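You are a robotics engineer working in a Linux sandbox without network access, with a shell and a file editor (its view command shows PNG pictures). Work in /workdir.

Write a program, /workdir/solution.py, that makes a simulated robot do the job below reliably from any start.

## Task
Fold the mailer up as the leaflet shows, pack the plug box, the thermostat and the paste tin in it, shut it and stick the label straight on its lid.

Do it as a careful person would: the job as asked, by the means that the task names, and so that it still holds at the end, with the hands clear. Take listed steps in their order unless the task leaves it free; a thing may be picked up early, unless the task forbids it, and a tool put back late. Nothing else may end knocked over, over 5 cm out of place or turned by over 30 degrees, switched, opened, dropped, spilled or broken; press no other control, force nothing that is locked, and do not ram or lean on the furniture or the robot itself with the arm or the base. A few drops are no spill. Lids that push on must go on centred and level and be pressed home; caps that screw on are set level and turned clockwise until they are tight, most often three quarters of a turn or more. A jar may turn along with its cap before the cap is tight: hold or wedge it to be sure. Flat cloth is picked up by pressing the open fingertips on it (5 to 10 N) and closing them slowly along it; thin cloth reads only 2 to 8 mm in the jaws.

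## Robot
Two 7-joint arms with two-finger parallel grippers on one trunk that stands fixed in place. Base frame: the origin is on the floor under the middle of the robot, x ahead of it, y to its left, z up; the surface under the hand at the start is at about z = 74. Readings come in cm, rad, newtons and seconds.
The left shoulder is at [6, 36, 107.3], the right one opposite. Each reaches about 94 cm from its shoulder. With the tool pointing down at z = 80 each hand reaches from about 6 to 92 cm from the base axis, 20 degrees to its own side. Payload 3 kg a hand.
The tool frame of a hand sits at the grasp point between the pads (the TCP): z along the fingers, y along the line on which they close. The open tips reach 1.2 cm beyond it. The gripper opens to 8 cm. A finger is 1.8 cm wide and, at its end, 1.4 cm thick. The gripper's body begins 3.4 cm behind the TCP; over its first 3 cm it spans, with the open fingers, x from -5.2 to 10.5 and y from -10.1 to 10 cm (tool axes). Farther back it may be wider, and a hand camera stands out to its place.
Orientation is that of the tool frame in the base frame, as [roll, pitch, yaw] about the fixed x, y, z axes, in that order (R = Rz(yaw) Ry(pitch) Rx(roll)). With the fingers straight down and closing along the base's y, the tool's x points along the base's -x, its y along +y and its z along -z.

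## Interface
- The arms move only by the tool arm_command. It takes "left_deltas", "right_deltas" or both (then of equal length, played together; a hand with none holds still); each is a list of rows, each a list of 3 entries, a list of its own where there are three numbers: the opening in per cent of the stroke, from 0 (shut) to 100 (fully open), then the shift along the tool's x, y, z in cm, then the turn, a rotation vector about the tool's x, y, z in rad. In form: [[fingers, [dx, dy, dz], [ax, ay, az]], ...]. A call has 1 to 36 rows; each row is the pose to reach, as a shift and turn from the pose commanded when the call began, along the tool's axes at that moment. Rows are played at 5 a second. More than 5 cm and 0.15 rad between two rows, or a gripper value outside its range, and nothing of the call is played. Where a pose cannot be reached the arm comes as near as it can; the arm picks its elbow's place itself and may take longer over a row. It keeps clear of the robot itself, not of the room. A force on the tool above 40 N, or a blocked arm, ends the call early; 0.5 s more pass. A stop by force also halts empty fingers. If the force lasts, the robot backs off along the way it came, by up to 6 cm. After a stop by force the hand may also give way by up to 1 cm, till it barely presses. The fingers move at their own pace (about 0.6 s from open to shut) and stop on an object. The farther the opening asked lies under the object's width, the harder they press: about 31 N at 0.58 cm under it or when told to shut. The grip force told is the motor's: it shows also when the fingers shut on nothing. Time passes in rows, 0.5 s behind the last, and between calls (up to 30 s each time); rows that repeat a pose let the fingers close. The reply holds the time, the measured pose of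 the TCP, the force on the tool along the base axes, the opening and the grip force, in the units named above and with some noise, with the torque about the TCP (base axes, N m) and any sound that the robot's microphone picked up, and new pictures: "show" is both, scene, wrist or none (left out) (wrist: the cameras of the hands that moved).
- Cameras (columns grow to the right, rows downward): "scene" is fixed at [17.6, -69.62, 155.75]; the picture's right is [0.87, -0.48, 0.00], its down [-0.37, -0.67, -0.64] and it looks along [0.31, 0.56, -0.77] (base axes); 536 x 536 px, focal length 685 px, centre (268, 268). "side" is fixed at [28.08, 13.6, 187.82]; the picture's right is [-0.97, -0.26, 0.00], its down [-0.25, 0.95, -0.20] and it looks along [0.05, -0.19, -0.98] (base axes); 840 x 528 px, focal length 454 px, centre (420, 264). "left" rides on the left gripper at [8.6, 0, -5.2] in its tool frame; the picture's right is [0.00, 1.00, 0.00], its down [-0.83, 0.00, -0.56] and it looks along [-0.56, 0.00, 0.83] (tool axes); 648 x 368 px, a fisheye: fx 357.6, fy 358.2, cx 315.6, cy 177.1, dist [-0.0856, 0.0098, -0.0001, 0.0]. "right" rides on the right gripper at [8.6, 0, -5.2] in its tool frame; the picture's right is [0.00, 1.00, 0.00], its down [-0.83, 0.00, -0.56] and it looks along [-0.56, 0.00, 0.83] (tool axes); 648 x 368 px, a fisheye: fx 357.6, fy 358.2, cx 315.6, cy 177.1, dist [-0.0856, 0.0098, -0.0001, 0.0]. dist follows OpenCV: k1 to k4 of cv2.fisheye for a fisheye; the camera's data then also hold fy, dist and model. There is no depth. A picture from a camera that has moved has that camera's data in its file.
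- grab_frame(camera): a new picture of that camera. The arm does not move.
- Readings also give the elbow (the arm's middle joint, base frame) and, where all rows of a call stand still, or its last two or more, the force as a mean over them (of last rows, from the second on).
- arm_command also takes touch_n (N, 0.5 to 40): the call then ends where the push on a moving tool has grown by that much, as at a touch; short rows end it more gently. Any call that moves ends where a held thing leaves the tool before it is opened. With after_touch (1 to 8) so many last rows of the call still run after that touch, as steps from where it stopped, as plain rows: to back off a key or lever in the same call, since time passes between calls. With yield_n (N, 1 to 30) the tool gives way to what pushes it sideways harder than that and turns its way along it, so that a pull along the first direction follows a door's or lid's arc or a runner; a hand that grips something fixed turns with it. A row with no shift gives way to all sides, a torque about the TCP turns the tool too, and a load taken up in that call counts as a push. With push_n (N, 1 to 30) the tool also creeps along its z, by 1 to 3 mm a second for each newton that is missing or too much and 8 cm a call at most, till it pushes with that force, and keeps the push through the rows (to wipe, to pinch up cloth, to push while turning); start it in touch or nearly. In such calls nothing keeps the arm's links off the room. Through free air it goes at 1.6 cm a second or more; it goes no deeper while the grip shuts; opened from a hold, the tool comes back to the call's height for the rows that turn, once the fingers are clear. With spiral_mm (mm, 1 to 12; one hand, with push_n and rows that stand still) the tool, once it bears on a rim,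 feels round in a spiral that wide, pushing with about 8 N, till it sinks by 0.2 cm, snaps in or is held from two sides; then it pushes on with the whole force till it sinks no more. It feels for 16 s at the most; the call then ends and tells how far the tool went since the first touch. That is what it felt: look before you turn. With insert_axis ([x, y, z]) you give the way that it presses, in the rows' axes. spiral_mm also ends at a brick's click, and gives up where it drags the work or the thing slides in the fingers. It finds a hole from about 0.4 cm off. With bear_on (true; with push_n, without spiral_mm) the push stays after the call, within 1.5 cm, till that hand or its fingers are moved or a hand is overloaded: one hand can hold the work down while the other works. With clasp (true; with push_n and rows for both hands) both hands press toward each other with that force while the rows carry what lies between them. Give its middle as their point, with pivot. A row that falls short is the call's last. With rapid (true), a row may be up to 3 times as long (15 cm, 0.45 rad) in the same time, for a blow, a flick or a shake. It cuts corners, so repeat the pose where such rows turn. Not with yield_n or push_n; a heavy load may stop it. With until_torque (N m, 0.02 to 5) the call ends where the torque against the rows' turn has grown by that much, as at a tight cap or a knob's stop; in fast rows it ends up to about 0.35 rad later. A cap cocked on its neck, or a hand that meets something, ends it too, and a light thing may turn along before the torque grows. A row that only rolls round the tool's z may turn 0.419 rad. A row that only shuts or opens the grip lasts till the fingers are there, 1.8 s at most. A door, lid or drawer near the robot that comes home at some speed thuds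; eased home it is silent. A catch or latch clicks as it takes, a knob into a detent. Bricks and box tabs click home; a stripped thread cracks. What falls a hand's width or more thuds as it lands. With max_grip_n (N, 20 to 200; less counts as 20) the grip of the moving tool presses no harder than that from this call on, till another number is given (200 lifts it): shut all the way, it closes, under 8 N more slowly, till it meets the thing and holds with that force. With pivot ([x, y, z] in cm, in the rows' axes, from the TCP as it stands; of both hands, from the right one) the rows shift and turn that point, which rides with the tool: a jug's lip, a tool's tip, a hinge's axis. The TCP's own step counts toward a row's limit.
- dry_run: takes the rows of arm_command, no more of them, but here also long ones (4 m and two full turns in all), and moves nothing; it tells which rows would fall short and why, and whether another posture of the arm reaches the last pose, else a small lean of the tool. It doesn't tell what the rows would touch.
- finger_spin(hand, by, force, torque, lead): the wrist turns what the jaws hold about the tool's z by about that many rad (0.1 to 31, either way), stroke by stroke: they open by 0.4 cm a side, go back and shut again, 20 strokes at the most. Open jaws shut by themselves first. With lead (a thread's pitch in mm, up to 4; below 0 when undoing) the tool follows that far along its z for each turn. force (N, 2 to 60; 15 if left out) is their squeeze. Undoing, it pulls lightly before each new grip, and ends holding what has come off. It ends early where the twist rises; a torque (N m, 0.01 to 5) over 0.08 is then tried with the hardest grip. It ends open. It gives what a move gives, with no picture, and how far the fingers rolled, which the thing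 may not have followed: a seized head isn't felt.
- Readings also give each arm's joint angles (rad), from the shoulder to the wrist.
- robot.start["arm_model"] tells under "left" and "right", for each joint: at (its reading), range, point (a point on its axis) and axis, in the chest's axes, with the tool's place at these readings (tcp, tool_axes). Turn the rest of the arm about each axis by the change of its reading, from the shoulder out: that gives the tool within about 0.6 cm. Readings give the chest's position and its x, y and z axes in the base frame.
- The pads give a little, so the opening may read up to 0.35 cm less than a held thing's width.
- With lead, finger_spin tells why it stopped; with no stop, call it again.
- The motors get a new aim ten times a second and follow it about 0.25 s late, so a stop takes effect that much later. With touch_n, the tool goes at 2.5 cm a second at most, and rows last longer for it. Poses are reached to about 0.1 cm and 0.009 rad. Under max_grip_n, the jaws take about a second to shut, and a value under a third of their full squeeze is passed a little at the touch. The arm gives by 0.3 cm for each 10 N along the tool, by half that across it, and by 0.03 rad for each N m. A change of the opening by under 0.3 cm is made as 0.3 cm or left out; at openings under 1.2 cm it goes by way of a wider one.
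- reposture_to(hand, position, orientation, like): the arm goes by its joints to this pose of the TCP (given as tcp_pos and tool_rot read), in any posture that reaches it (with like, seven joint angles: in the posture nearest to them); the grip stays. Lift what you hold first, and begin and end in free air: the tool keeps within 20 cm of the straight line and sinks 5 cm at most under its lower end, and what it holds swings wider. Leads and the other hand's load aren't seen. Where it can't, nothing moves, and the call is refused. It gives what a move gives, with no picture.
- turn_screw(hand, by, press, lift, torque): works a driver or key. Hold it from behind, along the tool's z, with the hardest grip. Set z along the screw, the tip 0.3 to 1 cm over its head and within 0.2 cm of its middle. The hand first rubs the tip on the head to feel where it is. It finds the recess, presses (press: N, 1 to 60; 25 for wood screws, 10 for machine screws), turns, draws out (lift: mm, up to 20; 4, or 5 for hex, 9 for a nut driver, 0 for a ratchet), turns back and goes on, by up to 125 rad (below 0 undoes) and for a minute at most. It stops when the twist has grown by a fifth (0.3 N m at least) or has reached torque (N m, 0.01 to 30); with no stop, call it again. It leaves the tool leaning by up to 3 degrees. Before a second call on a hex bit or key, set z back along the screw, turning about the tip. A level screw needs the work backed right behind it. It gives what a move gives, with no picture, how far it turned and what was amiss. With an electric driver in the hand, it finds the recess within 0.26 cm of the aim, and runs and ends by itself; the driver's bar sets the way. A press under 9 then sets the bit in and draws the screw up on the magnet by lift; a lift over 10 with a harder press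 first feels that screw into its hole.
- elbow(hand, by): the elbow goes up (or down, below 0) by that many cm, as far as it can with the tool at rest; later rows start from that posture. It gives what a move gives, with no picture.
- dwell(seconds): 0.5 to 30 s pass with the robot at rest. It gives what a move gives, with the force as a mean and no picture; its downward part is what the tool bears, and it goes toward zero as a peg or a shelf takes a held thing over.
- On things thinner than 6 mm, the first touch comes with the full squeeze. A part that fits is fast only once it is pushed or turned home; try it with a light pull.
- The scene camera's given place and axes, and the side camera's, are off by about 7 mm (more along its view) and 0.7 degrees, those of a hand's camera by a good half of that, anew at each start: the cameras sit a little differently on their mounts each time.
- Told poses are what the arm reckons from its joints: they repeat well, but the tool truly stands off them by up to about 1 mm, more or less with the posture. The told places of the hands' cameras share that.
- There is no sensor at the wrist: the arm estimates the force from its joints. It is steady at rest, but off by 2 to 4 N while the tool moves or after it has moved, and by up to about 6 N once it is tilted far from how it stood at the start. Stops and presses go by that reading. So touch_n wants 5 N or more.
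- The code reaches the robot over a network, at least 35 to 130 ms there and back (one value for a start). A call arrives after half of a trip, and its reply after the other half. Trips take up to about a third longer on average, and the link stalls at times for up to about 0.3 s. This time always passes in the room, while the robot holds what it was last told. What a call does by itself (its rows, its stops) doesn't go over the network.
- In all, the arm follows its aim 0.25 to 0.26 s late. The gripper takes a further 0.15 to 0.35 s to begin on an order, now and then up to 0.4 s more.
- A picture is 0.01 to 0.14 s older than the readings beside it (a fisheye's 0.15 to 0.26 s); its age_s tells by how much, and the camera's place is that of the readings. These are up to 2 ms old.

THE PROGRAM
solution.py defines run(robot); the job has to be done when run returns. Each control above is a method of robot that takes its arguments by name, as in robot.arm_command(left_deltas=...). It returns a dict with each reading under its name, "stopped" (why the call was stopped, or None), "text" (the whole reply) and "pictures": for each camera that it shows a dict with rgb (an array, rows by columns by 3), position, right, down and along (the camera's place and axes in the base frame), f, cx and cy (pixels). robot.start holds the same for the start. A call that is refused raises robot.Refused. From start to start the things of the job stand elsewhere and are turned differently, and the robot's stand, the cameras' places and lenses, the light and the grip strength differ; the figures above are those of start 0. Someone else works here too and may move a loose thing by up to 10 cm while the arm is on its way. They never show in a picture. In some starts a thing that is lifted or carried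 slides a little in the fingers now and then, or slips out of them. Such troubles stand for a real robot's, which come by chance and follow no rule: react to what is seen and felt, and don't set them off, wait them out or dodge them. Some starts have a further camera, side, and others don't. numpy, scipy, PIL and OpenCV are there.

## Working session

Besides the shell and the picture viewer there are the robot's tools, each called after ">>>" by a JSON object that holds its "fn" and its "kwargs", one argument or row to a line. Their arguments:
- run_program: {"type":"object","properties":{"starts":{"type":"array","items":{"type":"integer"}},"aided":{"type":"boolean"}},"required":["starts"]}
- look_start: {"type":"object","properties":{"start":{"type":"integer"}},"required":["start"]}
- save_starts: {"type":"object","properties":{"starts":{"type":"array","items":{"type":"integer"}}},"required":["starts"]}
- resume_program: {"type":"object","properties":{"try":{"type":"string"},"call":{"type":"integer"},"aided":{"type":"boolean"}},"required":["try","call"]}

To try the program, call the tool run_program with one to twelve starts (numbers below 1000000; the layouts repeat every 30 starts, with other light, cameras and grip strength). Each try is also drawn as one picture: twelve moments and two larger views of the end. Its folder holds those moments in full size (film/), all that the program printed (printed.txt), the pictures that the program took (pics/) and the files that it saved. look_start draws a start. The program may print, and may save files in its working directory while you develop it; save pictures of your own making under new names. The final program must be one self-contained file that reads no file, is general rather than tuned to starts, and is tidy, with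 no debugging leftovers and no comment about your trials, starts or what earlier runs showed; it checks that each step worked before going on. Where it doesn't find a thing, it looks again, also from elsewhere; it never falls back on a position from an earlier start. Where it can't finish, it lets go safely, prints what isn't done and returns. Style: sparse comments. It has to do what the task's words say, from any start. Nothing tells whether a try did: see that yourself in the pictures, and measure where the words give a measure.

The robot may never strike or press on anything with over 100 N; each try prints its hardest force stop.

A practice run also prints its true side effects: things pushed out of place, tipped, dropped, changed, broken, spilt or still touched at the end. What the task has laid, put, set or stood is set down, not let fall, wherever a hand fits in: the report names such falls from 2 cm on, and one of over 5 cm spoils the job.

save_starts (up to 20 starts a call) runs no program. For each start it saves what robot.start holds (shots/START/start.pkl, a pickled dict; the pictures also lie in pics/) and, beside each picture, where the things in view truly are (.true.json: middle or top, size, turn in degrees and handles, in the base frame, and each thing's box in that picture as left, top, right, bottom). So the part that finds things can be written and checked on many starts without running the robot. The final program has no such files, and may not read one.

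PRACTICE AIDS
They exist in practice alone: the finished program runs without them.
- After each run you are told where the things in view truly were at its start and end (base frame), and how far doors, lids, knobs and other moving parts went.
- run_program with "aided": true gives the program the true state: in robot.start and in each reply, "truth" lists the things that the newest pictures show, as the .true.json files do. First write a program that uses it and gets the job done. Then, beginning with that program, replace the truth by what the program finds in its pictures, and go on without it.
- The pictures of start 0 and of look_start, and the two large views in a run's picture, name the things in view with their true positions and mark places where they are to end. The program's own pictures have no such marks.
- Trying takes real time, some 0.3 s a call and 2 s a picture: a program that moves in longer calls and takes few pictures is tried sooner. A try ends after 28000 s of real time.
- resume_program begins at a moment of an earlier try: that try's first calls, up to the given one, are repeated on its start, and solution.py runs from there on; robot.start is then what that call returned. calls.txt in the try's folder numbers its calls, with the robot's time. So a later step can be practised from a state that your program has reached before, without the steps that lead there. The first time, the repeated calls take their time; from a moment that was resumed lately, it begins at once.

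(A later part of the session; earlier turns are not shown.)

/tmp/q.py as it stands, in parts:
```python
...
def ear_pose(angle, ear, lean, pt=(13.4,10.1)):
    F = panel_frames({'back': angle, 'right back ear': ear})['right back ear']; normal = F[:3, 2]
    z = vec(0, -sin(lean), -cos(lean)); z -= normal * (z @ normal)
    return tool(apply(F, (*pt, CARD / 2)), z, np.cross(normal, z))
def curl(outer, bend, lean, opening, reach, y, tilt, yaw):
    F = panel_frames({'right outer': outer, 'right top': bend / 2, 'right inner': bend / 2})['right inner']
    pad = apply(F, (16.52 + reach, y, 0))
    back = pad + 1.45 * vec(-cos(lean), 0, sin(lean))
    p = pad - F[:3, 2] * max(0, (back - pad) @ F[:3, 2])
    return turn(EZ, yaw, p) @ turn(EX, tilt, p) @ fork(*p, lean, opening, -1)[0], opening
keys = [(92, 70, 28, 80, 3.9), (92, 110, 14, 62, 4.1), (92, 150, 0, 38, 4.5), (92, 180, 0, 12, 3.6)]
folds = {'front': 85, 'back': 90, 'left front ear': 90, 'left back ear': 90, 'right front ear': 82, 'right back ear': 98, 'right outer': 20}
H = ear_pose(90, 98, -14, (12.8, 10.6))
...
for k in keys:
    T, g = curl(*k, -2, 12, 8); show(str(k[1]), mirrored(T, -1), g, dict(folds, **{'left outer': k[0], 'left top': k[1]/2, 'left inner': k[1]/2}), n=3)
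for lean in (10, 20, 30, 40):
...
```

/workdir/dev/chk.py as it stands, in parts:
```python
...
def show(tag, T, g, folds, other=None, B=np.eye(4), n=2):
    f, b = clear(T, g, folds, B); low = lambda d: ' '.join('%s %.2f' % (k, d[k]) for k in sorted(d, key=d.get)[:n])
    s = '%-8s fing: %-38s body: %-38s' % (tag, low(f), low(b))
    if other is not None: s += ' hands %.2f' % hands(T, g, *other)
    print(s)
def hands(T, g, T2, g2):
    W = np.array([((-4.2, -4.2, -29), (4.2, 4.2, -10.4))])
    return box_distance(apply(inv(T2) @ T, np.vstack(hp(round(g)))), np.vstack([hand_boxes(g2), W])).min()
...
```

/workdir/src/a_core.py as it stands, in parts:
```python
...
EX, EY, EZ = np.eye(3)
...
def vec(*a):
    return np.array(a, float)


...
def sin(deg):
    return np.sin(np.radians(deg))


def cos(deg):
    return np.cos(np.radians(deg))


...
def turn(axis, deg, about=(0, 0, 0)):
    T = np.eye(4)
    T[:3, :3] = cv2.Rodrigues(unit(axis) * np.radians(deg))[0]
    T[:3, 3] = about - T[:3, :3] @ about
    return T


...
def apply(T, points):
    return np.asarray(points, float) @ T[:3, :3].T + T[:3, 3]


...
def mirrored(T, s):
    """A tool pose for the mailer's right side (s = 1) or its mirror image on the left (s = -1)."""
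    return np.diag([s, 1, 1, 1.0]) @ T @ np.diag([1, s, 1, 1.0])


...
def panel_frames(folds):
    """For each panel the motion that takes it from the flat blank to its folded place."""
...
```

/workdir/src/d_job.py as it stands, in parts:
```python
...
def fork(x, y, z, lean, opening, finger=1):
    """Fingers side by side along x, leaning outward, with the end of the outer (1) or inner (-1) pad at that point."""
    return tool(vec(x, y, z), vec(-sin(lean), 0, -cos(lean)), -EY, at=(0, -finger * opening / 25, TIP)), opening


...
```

```bash
cd /workdir
python - <<'E'
s=open('/tmp/q.py').read(); exec(s[:s.index('def curl')])
K=[(90, 75, 6, 28, 85, 3.5, 1), (92, 85, 10, 24, 85, 3.8, 1),(92, 88, 25, 18, 72, 4.1, 1), (92, 90, 42, 10, 58, 4.3, 1), (92, 90, 60, 3, 40, 4.2, 1), (92, 90, 90, 0, 22, 3.6, 1)]
def cv(finger,y,k,tilt,yaw):
    outer, top, inner, lean, opening, reach, aside = k
    F = panel_frames({'right outer': outer, 'right top': top, 'right inner': inner})['right inner']
    pad = apply(F, (16.52 + reach, y, 0))
    pad -= F[:3, 2] * max(0, 1.45 * finger * vec(cos(lean), 0, -sin(lean)) @ F[:3, 2])
    return mirrored(turn(EZ, yaw, pad) @ turn(EX, tilt, pad) @ fork(*pad, lean, opening, finger)[0],-1), opening
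folds = {'front': 82, 'back': 92, 'left front ear': 90, 'left back ear': 90, 'right front ear': 82, 'right back ear': 98, 'right outer': 20,'left outer':91,'left top':80,'left inner':5}
for ear, lean, pt in ((98,-15,(13.2,10.7)),(92,-15,(13.2,10.7)), (92,-13,(13.0,10.7)),(89,-13,(13,10.7))):
    H = ear_pose(92, ear, lean, pt); folds['right back ear'] = ear
    show('hold', H, 4, folds, n=5); print(H[:3,3])
    for y, tilt, yaw in ((-3.9, 15, 15), (-4, 15, 22), (-4.1,18,18)):
        print(y, tilt, yaw, ['%.1f' % hands(*cv(-1,y,k,tilt,yaw), H, 4) for k in K])
    print(' more lean',['%.1f' % hands(*cv(-1,-4,k[:3]+(k[3]+10,min(100,k[4]+15))+k[5:],15,18), H, 4) for k in K])
for k in K:
    T, g = cv(-1,-4,k[:3]+(k[3]+10,min(100,k[4]+15))+k[5:],15,18); show(str(k[2]), T, g, dict(folds, **{'left outer': k[0], 'left top': k[1], 'left inner': k[2]}), n=3)
E
```

```text
hold     fing: right back ear 0.01 right front ear 1.34 right outer 2.45 back 2.65 floor 2.84 body: front -0.13 lid -0.05 right wing 0.12 left inner 0.12 right front ear 0.26
[8.42 1.83 4.55]
-3.9 15 15 ['2.0', '1.2', '1.2', '1.6', '2.1', '2.6']
-4 15 22 ['2.3', '1.3', '1.4', '2.0', '2.6', '3.3']
-4.1 18 18 ['2.6', '1.7', '1.8', '2.3', '2.8', '3.4']
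 more lean ['2.6', '1.9', '1.4', '1.8', '2.4', '3.0']
hold     fing: right back ear 0.01 right front ear 1.47 right outer 2.28 floor 2.84 back 2.84 body: right front ear 0.07 lid 0.12 front 0.14 right wing 0.16 left inner 0.74
[8.85 1.8  4.55]
-3.9 15 15 ['1.5', '1.0', '0.3', '0.8', '1.2', '1.7']
-4 15 22 ['1.8', '1.2', '0.7', '1.2', '1.8', '2.5']
-4.1 18 18 ['2.1', '1.5', '1.0', '1.5', '2.0', '2.6']
 more lean ['2.5', '1.4', '0.7', '1.0', '1.5', '2.1']
hold     fing: right back ear 0.01 right front ear 1.71 right outer 2.30 back 2.68 floor 2.87 body: right wing -0.14 lid -0.12 front -0.02 right front ear 0.26 left inner 0.76
[8.86 2.   4.56]
-3.9 15 15 ['1.8', '1.1', '0.8', '1.2', '1.6', '2.2']
-4 15 22 ['2.2', '1.4', '1.2', '1.7', '2.2', '3.0']
-4.1 18 18 ['2.4', '1.7', '1.5', '2.0', '2.4', '3.0']
 more lean ['2.7', '1.9', '1.1', '1.5', '2.0', '2.6']
hold     fing: right back ear 0.01 right front ear 1.75 right outer 2.22 back 2.74 floor 2.87 body: right wing -0.15 lid -0.11 front -0.01 right front ear 0.25 left inner 1.10
[9.07 1.99 4.56]
-3.9 15 15 ['1.7', '1.2', '0.5', '0.8', '1.2', '1.8']
-4 15 22 ['2.1', '1.4', '0.9', '1.3', '1.9', '2.6']
-4.1 18 18 ['2.3', '1.6', '1.2', '1.6', '2.0', '2.6']
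 more lean ['2.8', '1.7', '0.9', '1.2', '1.6', '2.2']
6        fing: left inner -0.11 left outer 1.08 left back ear 1.46 body: table 2.08 left top 2.49 left outer 2.53
10       fing: left inner -0.14 left outer 0.90 table 1.03 body: left top 1.57 left outer 1.62 left front ear 1.64
25       fing: left inner -0.13 left outer 0.54 left front ear 0.82 body: left top 0.75 left outer 0.82 left front ear 0.88
42       fing: left inner -0.09 left outer 0.59 front 0.64 body: left top 0.11 left outer 0.25 left front ear 0.36
60       fing: left inner -0.15 front 0.39 left top 0.52 body: left top 0.02 left outer 0.17 left front ear 0.21
90       fing: left inner -0.15 left front ear -0.15 left outer -0.14 body: left top 0.47 front 0.52 left outer 0.53
```

```bash
cd /workdir && cat mk && wc -l src/*.py dev/*.py && cat src/a_core.py
```

```text
#!/bin/bash
# mk part [mock args]: builds solution.py from src + dev/aid.py + dev/part.py
cd /workdir; p=$1; shift; cat src/[a-y]_*.py dev/aid.py dev/$p.py > solution.py; [ $# -gt 0 ] && python dev/mock.py "$@" | grep -i mock; true
   265 src/a_core.py
   172 src/b_rig.py
   332 src/d_job.py
    64 dev/aid.py
    99 dev/base.py
    61 dev/chk.py
    17 dev/e1.py
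    32 dev/e2.py
    23 dev/e3.py
    29 dev/e4.py
    41 dev/e5.py
    33 dev/e6.py
    32 dev/e7.py
    35 dev/e8.py
    41 dev/e9.py
    41 dev/f1.py
    27 dev/f2.py
    25 dev/f3.py
    22 dev/f4.py
    17 dev/f5.py
    23 dev/g1.py
    12 dev/g2.py
     4 dev/g3.py
    13 dev/g4.py
    18 dev/g5.py
    21 dev/g6.py
    26 dev/geo.py
    10 dev/h1.py
    11 dev/h2.py
    11 dev/h3.py
     9 dev/h4.py
    16 dev/h5.py
    14 dev/h6.py
    24 dev/layouts.py
    66 dev/mock.py
    12 dev/s1.py
    10 dev/s2.py
    18 dev/s3.py
     5 dev/s4.py
    10 dev/sheet.py
    64 dev/srch.py
     5 dev/t1.py
    14 dev/t2.py
    16 dev/t3.py
  1840 total
"""Folds a roll-end mailer, packs it, shuts it and labels it. Lengths in cm, fold angles in degrees."""
import re

import cv2
import numpy as np
from scipy.optimize import least_squares
from scipy.spatial.transform import Rotation

TABLE = 74.0
TIP = 1.22
HANDS = ('left', 'right')
OTHER = {'left': 'right', 'right': 'left'}
SIDE = {'left': -1, 'right': 1}
EX, EY, EZ = np.eye(3)


class Failed(Exception):
    pass


# ---------------------------------------------------------------- geometry

def vec(*a):
    return np.array(a, float)


def unit(v):
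    return np.asarray(v, float) / np.linalg.norm(v)


def sin(deg):
    return np.sin(np.radians(deg))


def cos(deg):
    return np.cos(np.radians(deg))


def wrap(deg, period=360):
    return (deg + period / 2) % period - period / 2


def span(a, b, step):
    return np.linspace(a, b, max(1, int(np.ceil(abs(b - a) / step))) + 1)


def rotvec(T):
    return Rotation.from_matrix(T[:3, :3]).as_rotvec()


def shift(*p):
    T = np.eye(4)
    T[:3, 3] = np.hstack(p)
    return T


def turn(axis, deg, about=(0, 0, 0)):
    T = np.eye(4)
    T[:3, :3] = cv2.Rodrigues(unit(axis) * np.radians(deg))[0]
    T[:3, 3] = about - T[:3, :3] @ about
    return T


def inv(T):
    out = np.eye(4)
    out[:3, :3] = T[:3, :3].T
    out[:3, 3] = -T[:3, :3].T @ T[:3, 3]
    return out


def apply(T, points):
    return np.asarray(points, float) @ T[:3, :3].T + T[:3, 3]


def on_table(x, y, yaw):
    return shift(x, y, TABLE) @ turn(EZ, yaw)


def yaw_of(T):
    return np.degrees(np.arctan2(T[1, 0], T[0, 0]))


def tool(point, z, x, at=(0, 0, 0)):
    """The tool pose with these z and x axes that puts its own point `at` on `point`."""
    z = unit(z)
    x = unit(x - z * np.dot(x, z))
    T = np.eye(4)
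    T[:3, :3] = np.column_stack([x, np.cross(z, x), z])
    T[:3, 3] = point - T[:3, :3] @ at
    return T


def between(A, B, step=4.0, angle=8.0):
    """Poses on the straight way from A (left out) to B."""
    r, d = rotvec(inv(A) @ B), B[:3, 3] - A[:3, 3]
    n = max(1, int(np.ceil(max(np.linalg.norm(d) / step, np.degrees(np.linalg.norm(r)) / angle) - 1e-6)))
    out = []
    for k in range(1, n + 1):
        T = shift(d * k / n) @ A
        T[:3, :3] = A[:3, :3] @ cv2.Rodrigues(r * k / n)[0]
        out.append(T)
    return out


def mirrored(T, s):
    """A tool pose for the mailer's right side (s = 1) or its mirror image on the left (s = -1)."""
    return np.diag([s, 1, 1, 1.0]) @ T @ np.diag([1, s, 1, 1.0])


# ---------------------------------------------------------------- the mailer
# Its frame: origin on the table under the floor's middle, x along the walls with the ears, y toward the lid.

CARD = 0.3
HALF_X, HALF_Y, WALL, LID, TUCK = 9.33, 6.15, 6.5, 11.98, 5.87


def _panels():
    def both(half):
        return half + [(-x, y) for x, y in half[::-1]]

    ear = [(9, 6.5), (14.7, 6.5), (14.7, 10.9), (12, 12.35), (9, 12.4)]
    wing = [(8.22, 12.95), (10.3, 13.35), (12.2, 14.6), (13.5, 16.4), (13.9, 18.3), (13.9, 22), (8.22, 23.9)]
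    table = {
        'floor': (None, (0, 0), EX, both([(HALF_X, -HALF_Y), (HALF_X, HALF_Y)])),
        'front': ('floor', (0, -HALF_Y), -EX, both([(9, -12.65), (9, -HALF_Y)])),
        'back': ('floor', (0, HALF_Y), EX, both([(9, HALF_Y), (9, 12.65)])),
        'lid': ('back', (0, 12.65), EX, both([(8.22, 12.65), (8.22, 24.63)])),
        'tuck': ('lid', (0, 24.63), EX, both([(7.8, 24.63), (7.8, 28.3), (7.2, 29.8), (5.7, 30.5)])),
    }
    for side, s in SIDE.items():
        for name, parent, x, outline in (
                ('front ear', 'front', 9, [(x, -y) for x, y in ear]),
                ('back ear', 'back', 9, ear),
                ('wing', 'lid', 8.22, wing),
                ('outer', 'floor', HALF_X, [(HALF_X, -6.15), (15.83, -6.15), (15.83, 6.15), (HALF_X, 6.15)]),
                ('top', side + ' outer', 15.83, [(15.83, -6.15), (16.52, -6.15), (16.52, 6.15), (15.83, 6.15)]),
                ('inner', side + ' top', 16.52, [(16.52, -5.8), (22.9, -5.8), (22.9, 5.8), (16.52, 5.8)])):
            table[f'{side} {name}'] = (parent, (s * x, 0), -s * EY, [(s * x, y) for x, y in outline])
    return {name: (parent, vec(*hinge, CARD / 2), axis, np.array([(x, y, CARD / 2) for x, y in outline]))
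            for name, (parent, hinge, axis, outline) in table.items()}


PANELS = _panels()


def panel_frames(folds):
    """For each panel the motion that takes it from the flat blank to its folded place."""
    frames = {None: np.eye(4)}
    for name, (parent, hinge, axis, _) in PANELS.items():
        frames[name] = frames[parent] @ turn(axis, folds.get(name, 0), hinge)
    del frames[None]
    return frames


# ---------------------------------------------------------------- the arms

class Arm:
    """Kinematics of one arm, to tell beforehand which ways it can go."""

    def __init__(self, start, hand):
        model = start['arm_model'][hand]
        chest = shift(start['chest position'])
        chest[:3, :3] = np.array(start['chest axes']).T
        self.q0 = np.array(model['at'])
        self.low, self.high = np.array(model['range']).T
        self.points = apply(chest, model['point'])
        self.axes = np.array(model['axis']) @ chest[:3, :3].T
        self.tool0 = chest @ shift(model['tcp'])
        self.tool0[:3, :3] = chest[:3, :3] @ np.array(model['tool_axes']).T
        self.inward = SIDE[hand] * np.sign(self.axes[5, 1])

    def forward(self, q):
        T, points, axes = np.eye(4), np.empty((7, 3)), np.empty((7, 3))
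        for i in range(7):
            points[i], axes[i] = apply(T, self.points[i]), T[:3, :3] @ self.axes[i]
            T = T @ turn(self.axes[i], np.degrees(q[i] - self.q0[i]), self.points[i])
        return T @ self.tool0, points, axes

    def solve(self, goal, q):
        """Joint angles near q that reach the goal, or None."""
        low, high = self.low + 0.04, self.high - 0.04
        for _ in range(25):
            T, points, axes = self.forward(q)
            error = np.r_[(goal[:3, 3] - T[:3, 3]) / 30, rotvec(goal @ inv(T))]
            if np.abs(error).max() < 0.002:
                return q
            J = np.vstack([np.cross(axes, T[:3, 3] - points).T / 30, axes.T])
            free = np.ones(7)
            for _ in range(2):
                Jf = J * free
                step = Jf.T @ np.linalg.solve(Jf @ Jf.T + 1e-3 * np.eye(6), error)
                free = free * ~((q + step < low) | (q + step > high))
            q = np.clip(q + step * min(1, 0.3 / (np.abs(step).max() + 1e-9)), low, high)
        return None

    def follow(self, poses, q):
        """Joint angles along a dense way, or None."""
        out = []
        for T in poses:
            q = self.solve(T, q)
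            if q is None:
                return None
            out.append(q)
        return out

    def balls(self, q):
        """Spheres (x, y, z, r) round the arm, from the elbow to the flange."""
        T, points, axes = self.forward(q)
        elbow, wrist, cover = points[3], points[4], axes[5] * self.inward
        ahead = unit(np.sign(axes[4] @ (wrist - elbow)) * axes[4])
        out = [(*elbow, 8.5), (*(elbow + points[1]) / 2, 8)]
        out += [(*(wrist - ahead * d), 6.2) for d in (0, 20, 26, 32, 38)]
        out += [(*(wrist - ahead * d + cover * c), 5) for d, c in ((0, 7.5), (7, 8), (14, 6.5), (20, 4))]
        out += [(*apply(T, (0, 0, -d)), 5) for d in (13, 17, 21, 25)]
        return np.array(out)


def hand_boxes(opening):
    """Boxes (low corner, high corner) round the gripper in its tool frame; the fingers come first."""
    g = opening / 25
    fingers = [((-0.9, g, -0.55), (0.9, g + 1.45, TIP)), ((-1.05, g, -1.5), (1.05, g + 2.05, -0.55)),
               ((-1.05, g, -3.4), (1.05, g + 2.65, -1.5))]
    fingers += [((a[0], -b[1], a[2]), (b[0], -a[1], b[2])) for a, b in fingers]
    return np.array(fingers + [((-2, -10.2, -5), (2, 10.2, -3.4)), ((-3.1, -10.2, -10.4), (3.1, 10.2, -5)),
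                               ((-5.2, -1.5, -9), (-2, 1.5, -5.3)), ((7, -1.4, -7.6), (10.5, 1.4, -4)),
                               ((3, -0.7, -9.6), (7.5, 0.7, -6.6))])


def box_points(boxes, gap):
    out = []
    for low, high in boxes:
        grid = np.stack(np.meshgrid(*[span(a, b, gap) for a, b in zip(low, high)]), -1).reshape(-1, 3)
        out.append(grid[((grid == low) | (grid == high)).any(1)])
    return np.vstack(out)


def box_distance(points, boxes):
    """Signed distance of each point from the nearest box."""
    d = np.maximum(boxes[:, 0] - points[:, None], points[:, None] - boxes[:, 1])
    return (np.linalg.norm(np.maximum(d, 0), axis=2) + np.minimum(d.max(2), 0)).min(1)


def leaning(azimuth, lean, spin):
    """The tool's turn when it leans toward that azimuth; at spin 0 its camera is on top."""
    d = vec(cos(azimuth), sin(azimuth), 0)
    return tool(vec(0, 0, 0), -d * sin(lean) - EZ * cos(lean), -d * cos(lean) + EZ * sin(lean)) @ turn(EZ, spin)


def outer_face(name, gap=0.25):
    outline = PANELS[name][3][:, :2].astype(np.float32)
    grid = np.stack(np.meshgrid(*map(span, outline.min(0), outline.max(0), (gap, gap))), -1).reshape(-1, 2)
    return np.array([(x, y, 0) for x, y in grid if cv2.pointPolygonTest(outline, (float(x), float(y)), True) > -0.01])


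FACES = {name: outer_face(name) for name in PANELS}


def against(R, name, point, folds):
    """The tool, turned by R, with its shut fingers just touching a panel's outer face, their tip over that point."""
    F = panel_frames(folds)[name]
    face, fingers = apply(F, FACES[name]), hand_boxes(0)[:6]
    T = shift(apply(F, (*point, -7))) @ R @ shift(0, 0, -TIP)
    for _ in range(16):
        T = shift(F[:3, 2] * box_distance(apply(inv(T), face), fingers).min()) @ T
    return T
```

```bash
cd /workdir && cat src/b_rig.py
```

```text
# ---------------------------------------------------------------- moving

class Stopped(Failed):
    pass


def upright(T):
    """The nearest pose with the fingers straight down."""
    axis = np.cross(T[:3, 2], -EZ)
    if np.linalg.norm(axis) < 1e-4:
        return T.copy()
    return turn(axis, np.degrees(np.arccos(np.clip(-T[2, 2], -1, 1))), T[:3, 3]) @ T


def raised(T, z):
    return shift(0, 0, max(0, z - T[2, 3])) @ T


def back_off(T, d):
    return T @ shift(0, 0, -d)


def dense(start, poses, step=4.0, angle=7.5):
    out = [start]
    for T in poses:
        out += between(out[-1], T, step, angle)
    return out[1:]


class Rig:
    """The robot with absolute poses (4 x 4, base frame) in place of its relative rows."""

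    def __init__(self, robot):
        self.robot, self.reply = robot, robot.start
        self.arms = {h: Arm(robot.start, h) for h in HANDS}
        self.aim = {h: self.pose(h) for h in HANDS}
        self.strained = set()
        self.opening = {h: 100.0 if self.width(h) > 7.5 else 12.5 * self.width(h) for h in HANDS}

    def pose(self, hand):
        T = shift(self.reply[hand + '_tcp_pos'])
        T[:3, :3] = Rotation.from_euler('xyz', self.reply[hand + '_tool_rot']).as_matrix()
        return T

    def joints(self, hand):
        return np.array(self.reply[hand + '_joint angles'])

    def width(self, hand):
        return self.reply[hand + '_grip_width']

    def force(self, hand):
        return np.array(self.reply[hand + '_wrist_force'])

    def picture(self, camera):
        return self.robot.grab_frame(camera=camera)['pictures'][camera]

    def wait(self, seconds):
        self.reply = self.robot.dwell(seconds=seconds)

    def play(self, rows, **options):
        """Plays rows (pose, opening) of one hand or both, in as few calls as may be."""
        count = max(map(len, rows.values()))
        rows = {h: r + r[-1:] * (count - len(r)) for h, r in rows.items()}
        done = 0
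        while done < count:
            local = {h: [(inv(self.aim[h]) @ T, g) for T, g in r[done:done + 36]] for h, r in rows.items()}
            n = min(next((i for i, (D, _) in enumerate(r) if i and np.trace(D) < 1.8), len(r)) for r in local.values())
            deltas = {h + '_deltas': [[float(g), D[:3, 3].tolist(), rotvec(D).tolist()] for D, g in r[:n]]
                      for h, r in local.items()}
            self.reply = self.robot.arm_command(**deltas, **options)
            relaxed = re.search(r'row (\d+) \((\w+) hand\): the held thing left', self.reply['stopped'] or '')
            if relaxed and self.width(relaxed[2]) > CARD / 2:
                done += min(n, max(1, int(relaxed[1]) - 1))
                self.aim = {h: self.pose(h) for h in HANDS}
                rows = {h: self.rows(h, r[min(done, count - 1):]) for h, r in rows.items()}
                return self.play(rows, **options)
            done += n
            for h, r in rows.items():
                self.aim[h], self.opening[h] = r[done - 1]
            short = next((line for line in self.reply['text'].splitlines() if 'short' in line), None)
            if 'push_n' in options:
                self.strained |= set(rows)
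            if self.reply['stopped'] or short or 'push_n' in options:
                for h in HANDS if self.reply['stopped'] else rows:
                    self.aim[h] = self.pose(h)
            if self.reply['stopped'] or short:
                raise Stopped(self.reply['stopped'] or short)

    def rows(self, hand, way, step=4.0, angle=7.5):
        """A way is a list of poses or of (pose, opening); the opening changes evenly toward each."""
        out = [(self.aim[hand], self.opening[hand])]
        for goal in way:
            T0, g0 = out[-1]
            T, g = goal if isinstance(goal, tuple) else (goal, g0)
            poses = between(T0, T, step, angle)
            out += [(P, g0 + (g - g0) * (k + 1) / len(poses)) for k, P in enumerate(poses)]
        return out[1:]

    def go(self, hand, way, step=4.0, angle=7.5, **options):
        self.play({hand: self.rows(hand, way, step, angle)}, **options)

    def touch(self, hand, way, step, force=5):
        """Goes along the way till the hand meets something, and tells whether it did."""
        try:
            self.go(hand, way, step, touch_n=force)
        except Stopped as stop:
            if 'changed by' not in str(stop):
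                raise
            return True
        return False

    def push(self, hand, way, force, direction, step=4.0, **options):
        self.go(hand, way, step, push_n=force, insert_axis=(direction @ self.aim[hand][:3, :3]).tolist(), **options)

    def insist(self, action):
        """Repeats a move that a brief jolt has stopped."""
        for _ in range(3):
            try:
                return action()
            except Stopped:
                pass
        return action()

    def grip(self, hand, opening, **options):
        self.play({hand: [(self.aim[hand], opening)] * 3}, **options)

    def settle(self, hand, T, tolerance=0.03):
        """Takes out what the arm's own control leaves of the way to a pose."""
        for _ in range(4):
            error = T[:3, 3] - self.pose(hand)[:3, 3]
            if np.abs(error).max() < tolerance:
                return
            self.go(hand, [shift(np.clip(0.9 * error, -0.3, 0.3)) @ self.aim[hand]], step=0.15)

    def bear(self, hand, force):
        """Presses straight down, and keeps pressing while the other hand works."""
        self.insist(lambda: self.push(hand, [self.aim[hand]] * 10, force, -EZ, bear_on=True))

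    def relax(self, hand):
        """Lifts a hand that has pressed: only in free air does its reading tell where the robot is aiming it."""
        if hand in self.strained:
            self.go(hand, [shift(0, 0, 3) @ self.aim[hand]], step=1)
            self.aim[hand] = self.pose(hand)
            self.strained.remove(hand)

    def route(self, hand, way, height, start=None):
        """A way over `height` to the first pose from which the arm can go on through the rest, and its joints."""
        T0, q0 = start or (self.aim[hand], self.joints(hand))
        A, B = upright(raised(T0, height)), upright(raised(way[0], height))
        near = wrap(yaw_of(B) - yaw_of(A))
        for swing in (near, near - 360 * np.sign(near)):
            over = [shift(t * (B[:3, 3] - A[:3, 3])) @ turn(EZ, t * swing, A[:3, 3]) @ A for t in span(0, 1, 0.25)]
            lead = [raised(T0, min(height, T0[2, 3] + 8))] + over + [raised(way[0], min(height, way[0][2, 3] + 8)), way[0]]
            joints = self.arms[hand].follow(dense(T0, lead + list(way[1:]), 8, 15), q0)
            if joints is not None:
                return lead, joints
        return None

    def travel(self, hand, way, height, opening=None):
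        """Goes to the first pose of a way, in a posture that suits the rest of it."""
        self.relax(hand)
        found = self.route(hand, way, height)
        if found is None:
            raise Failed(f'the {hand} arm cannot reach there')
        lead = found[0]
        self.go(hand, lead[:1] + [(T, self.opening[hand] if opening is None else opening) for T in lead[1:]], step=4.8)

    def rest(self, hand):
        """Takes a hand up and out of the other's way."""
        self.travel(hand, [tool(vec(42, -42 * SIDE[hand], TABLE + 34), -EZ, -EX)], TABLE + 30)
```

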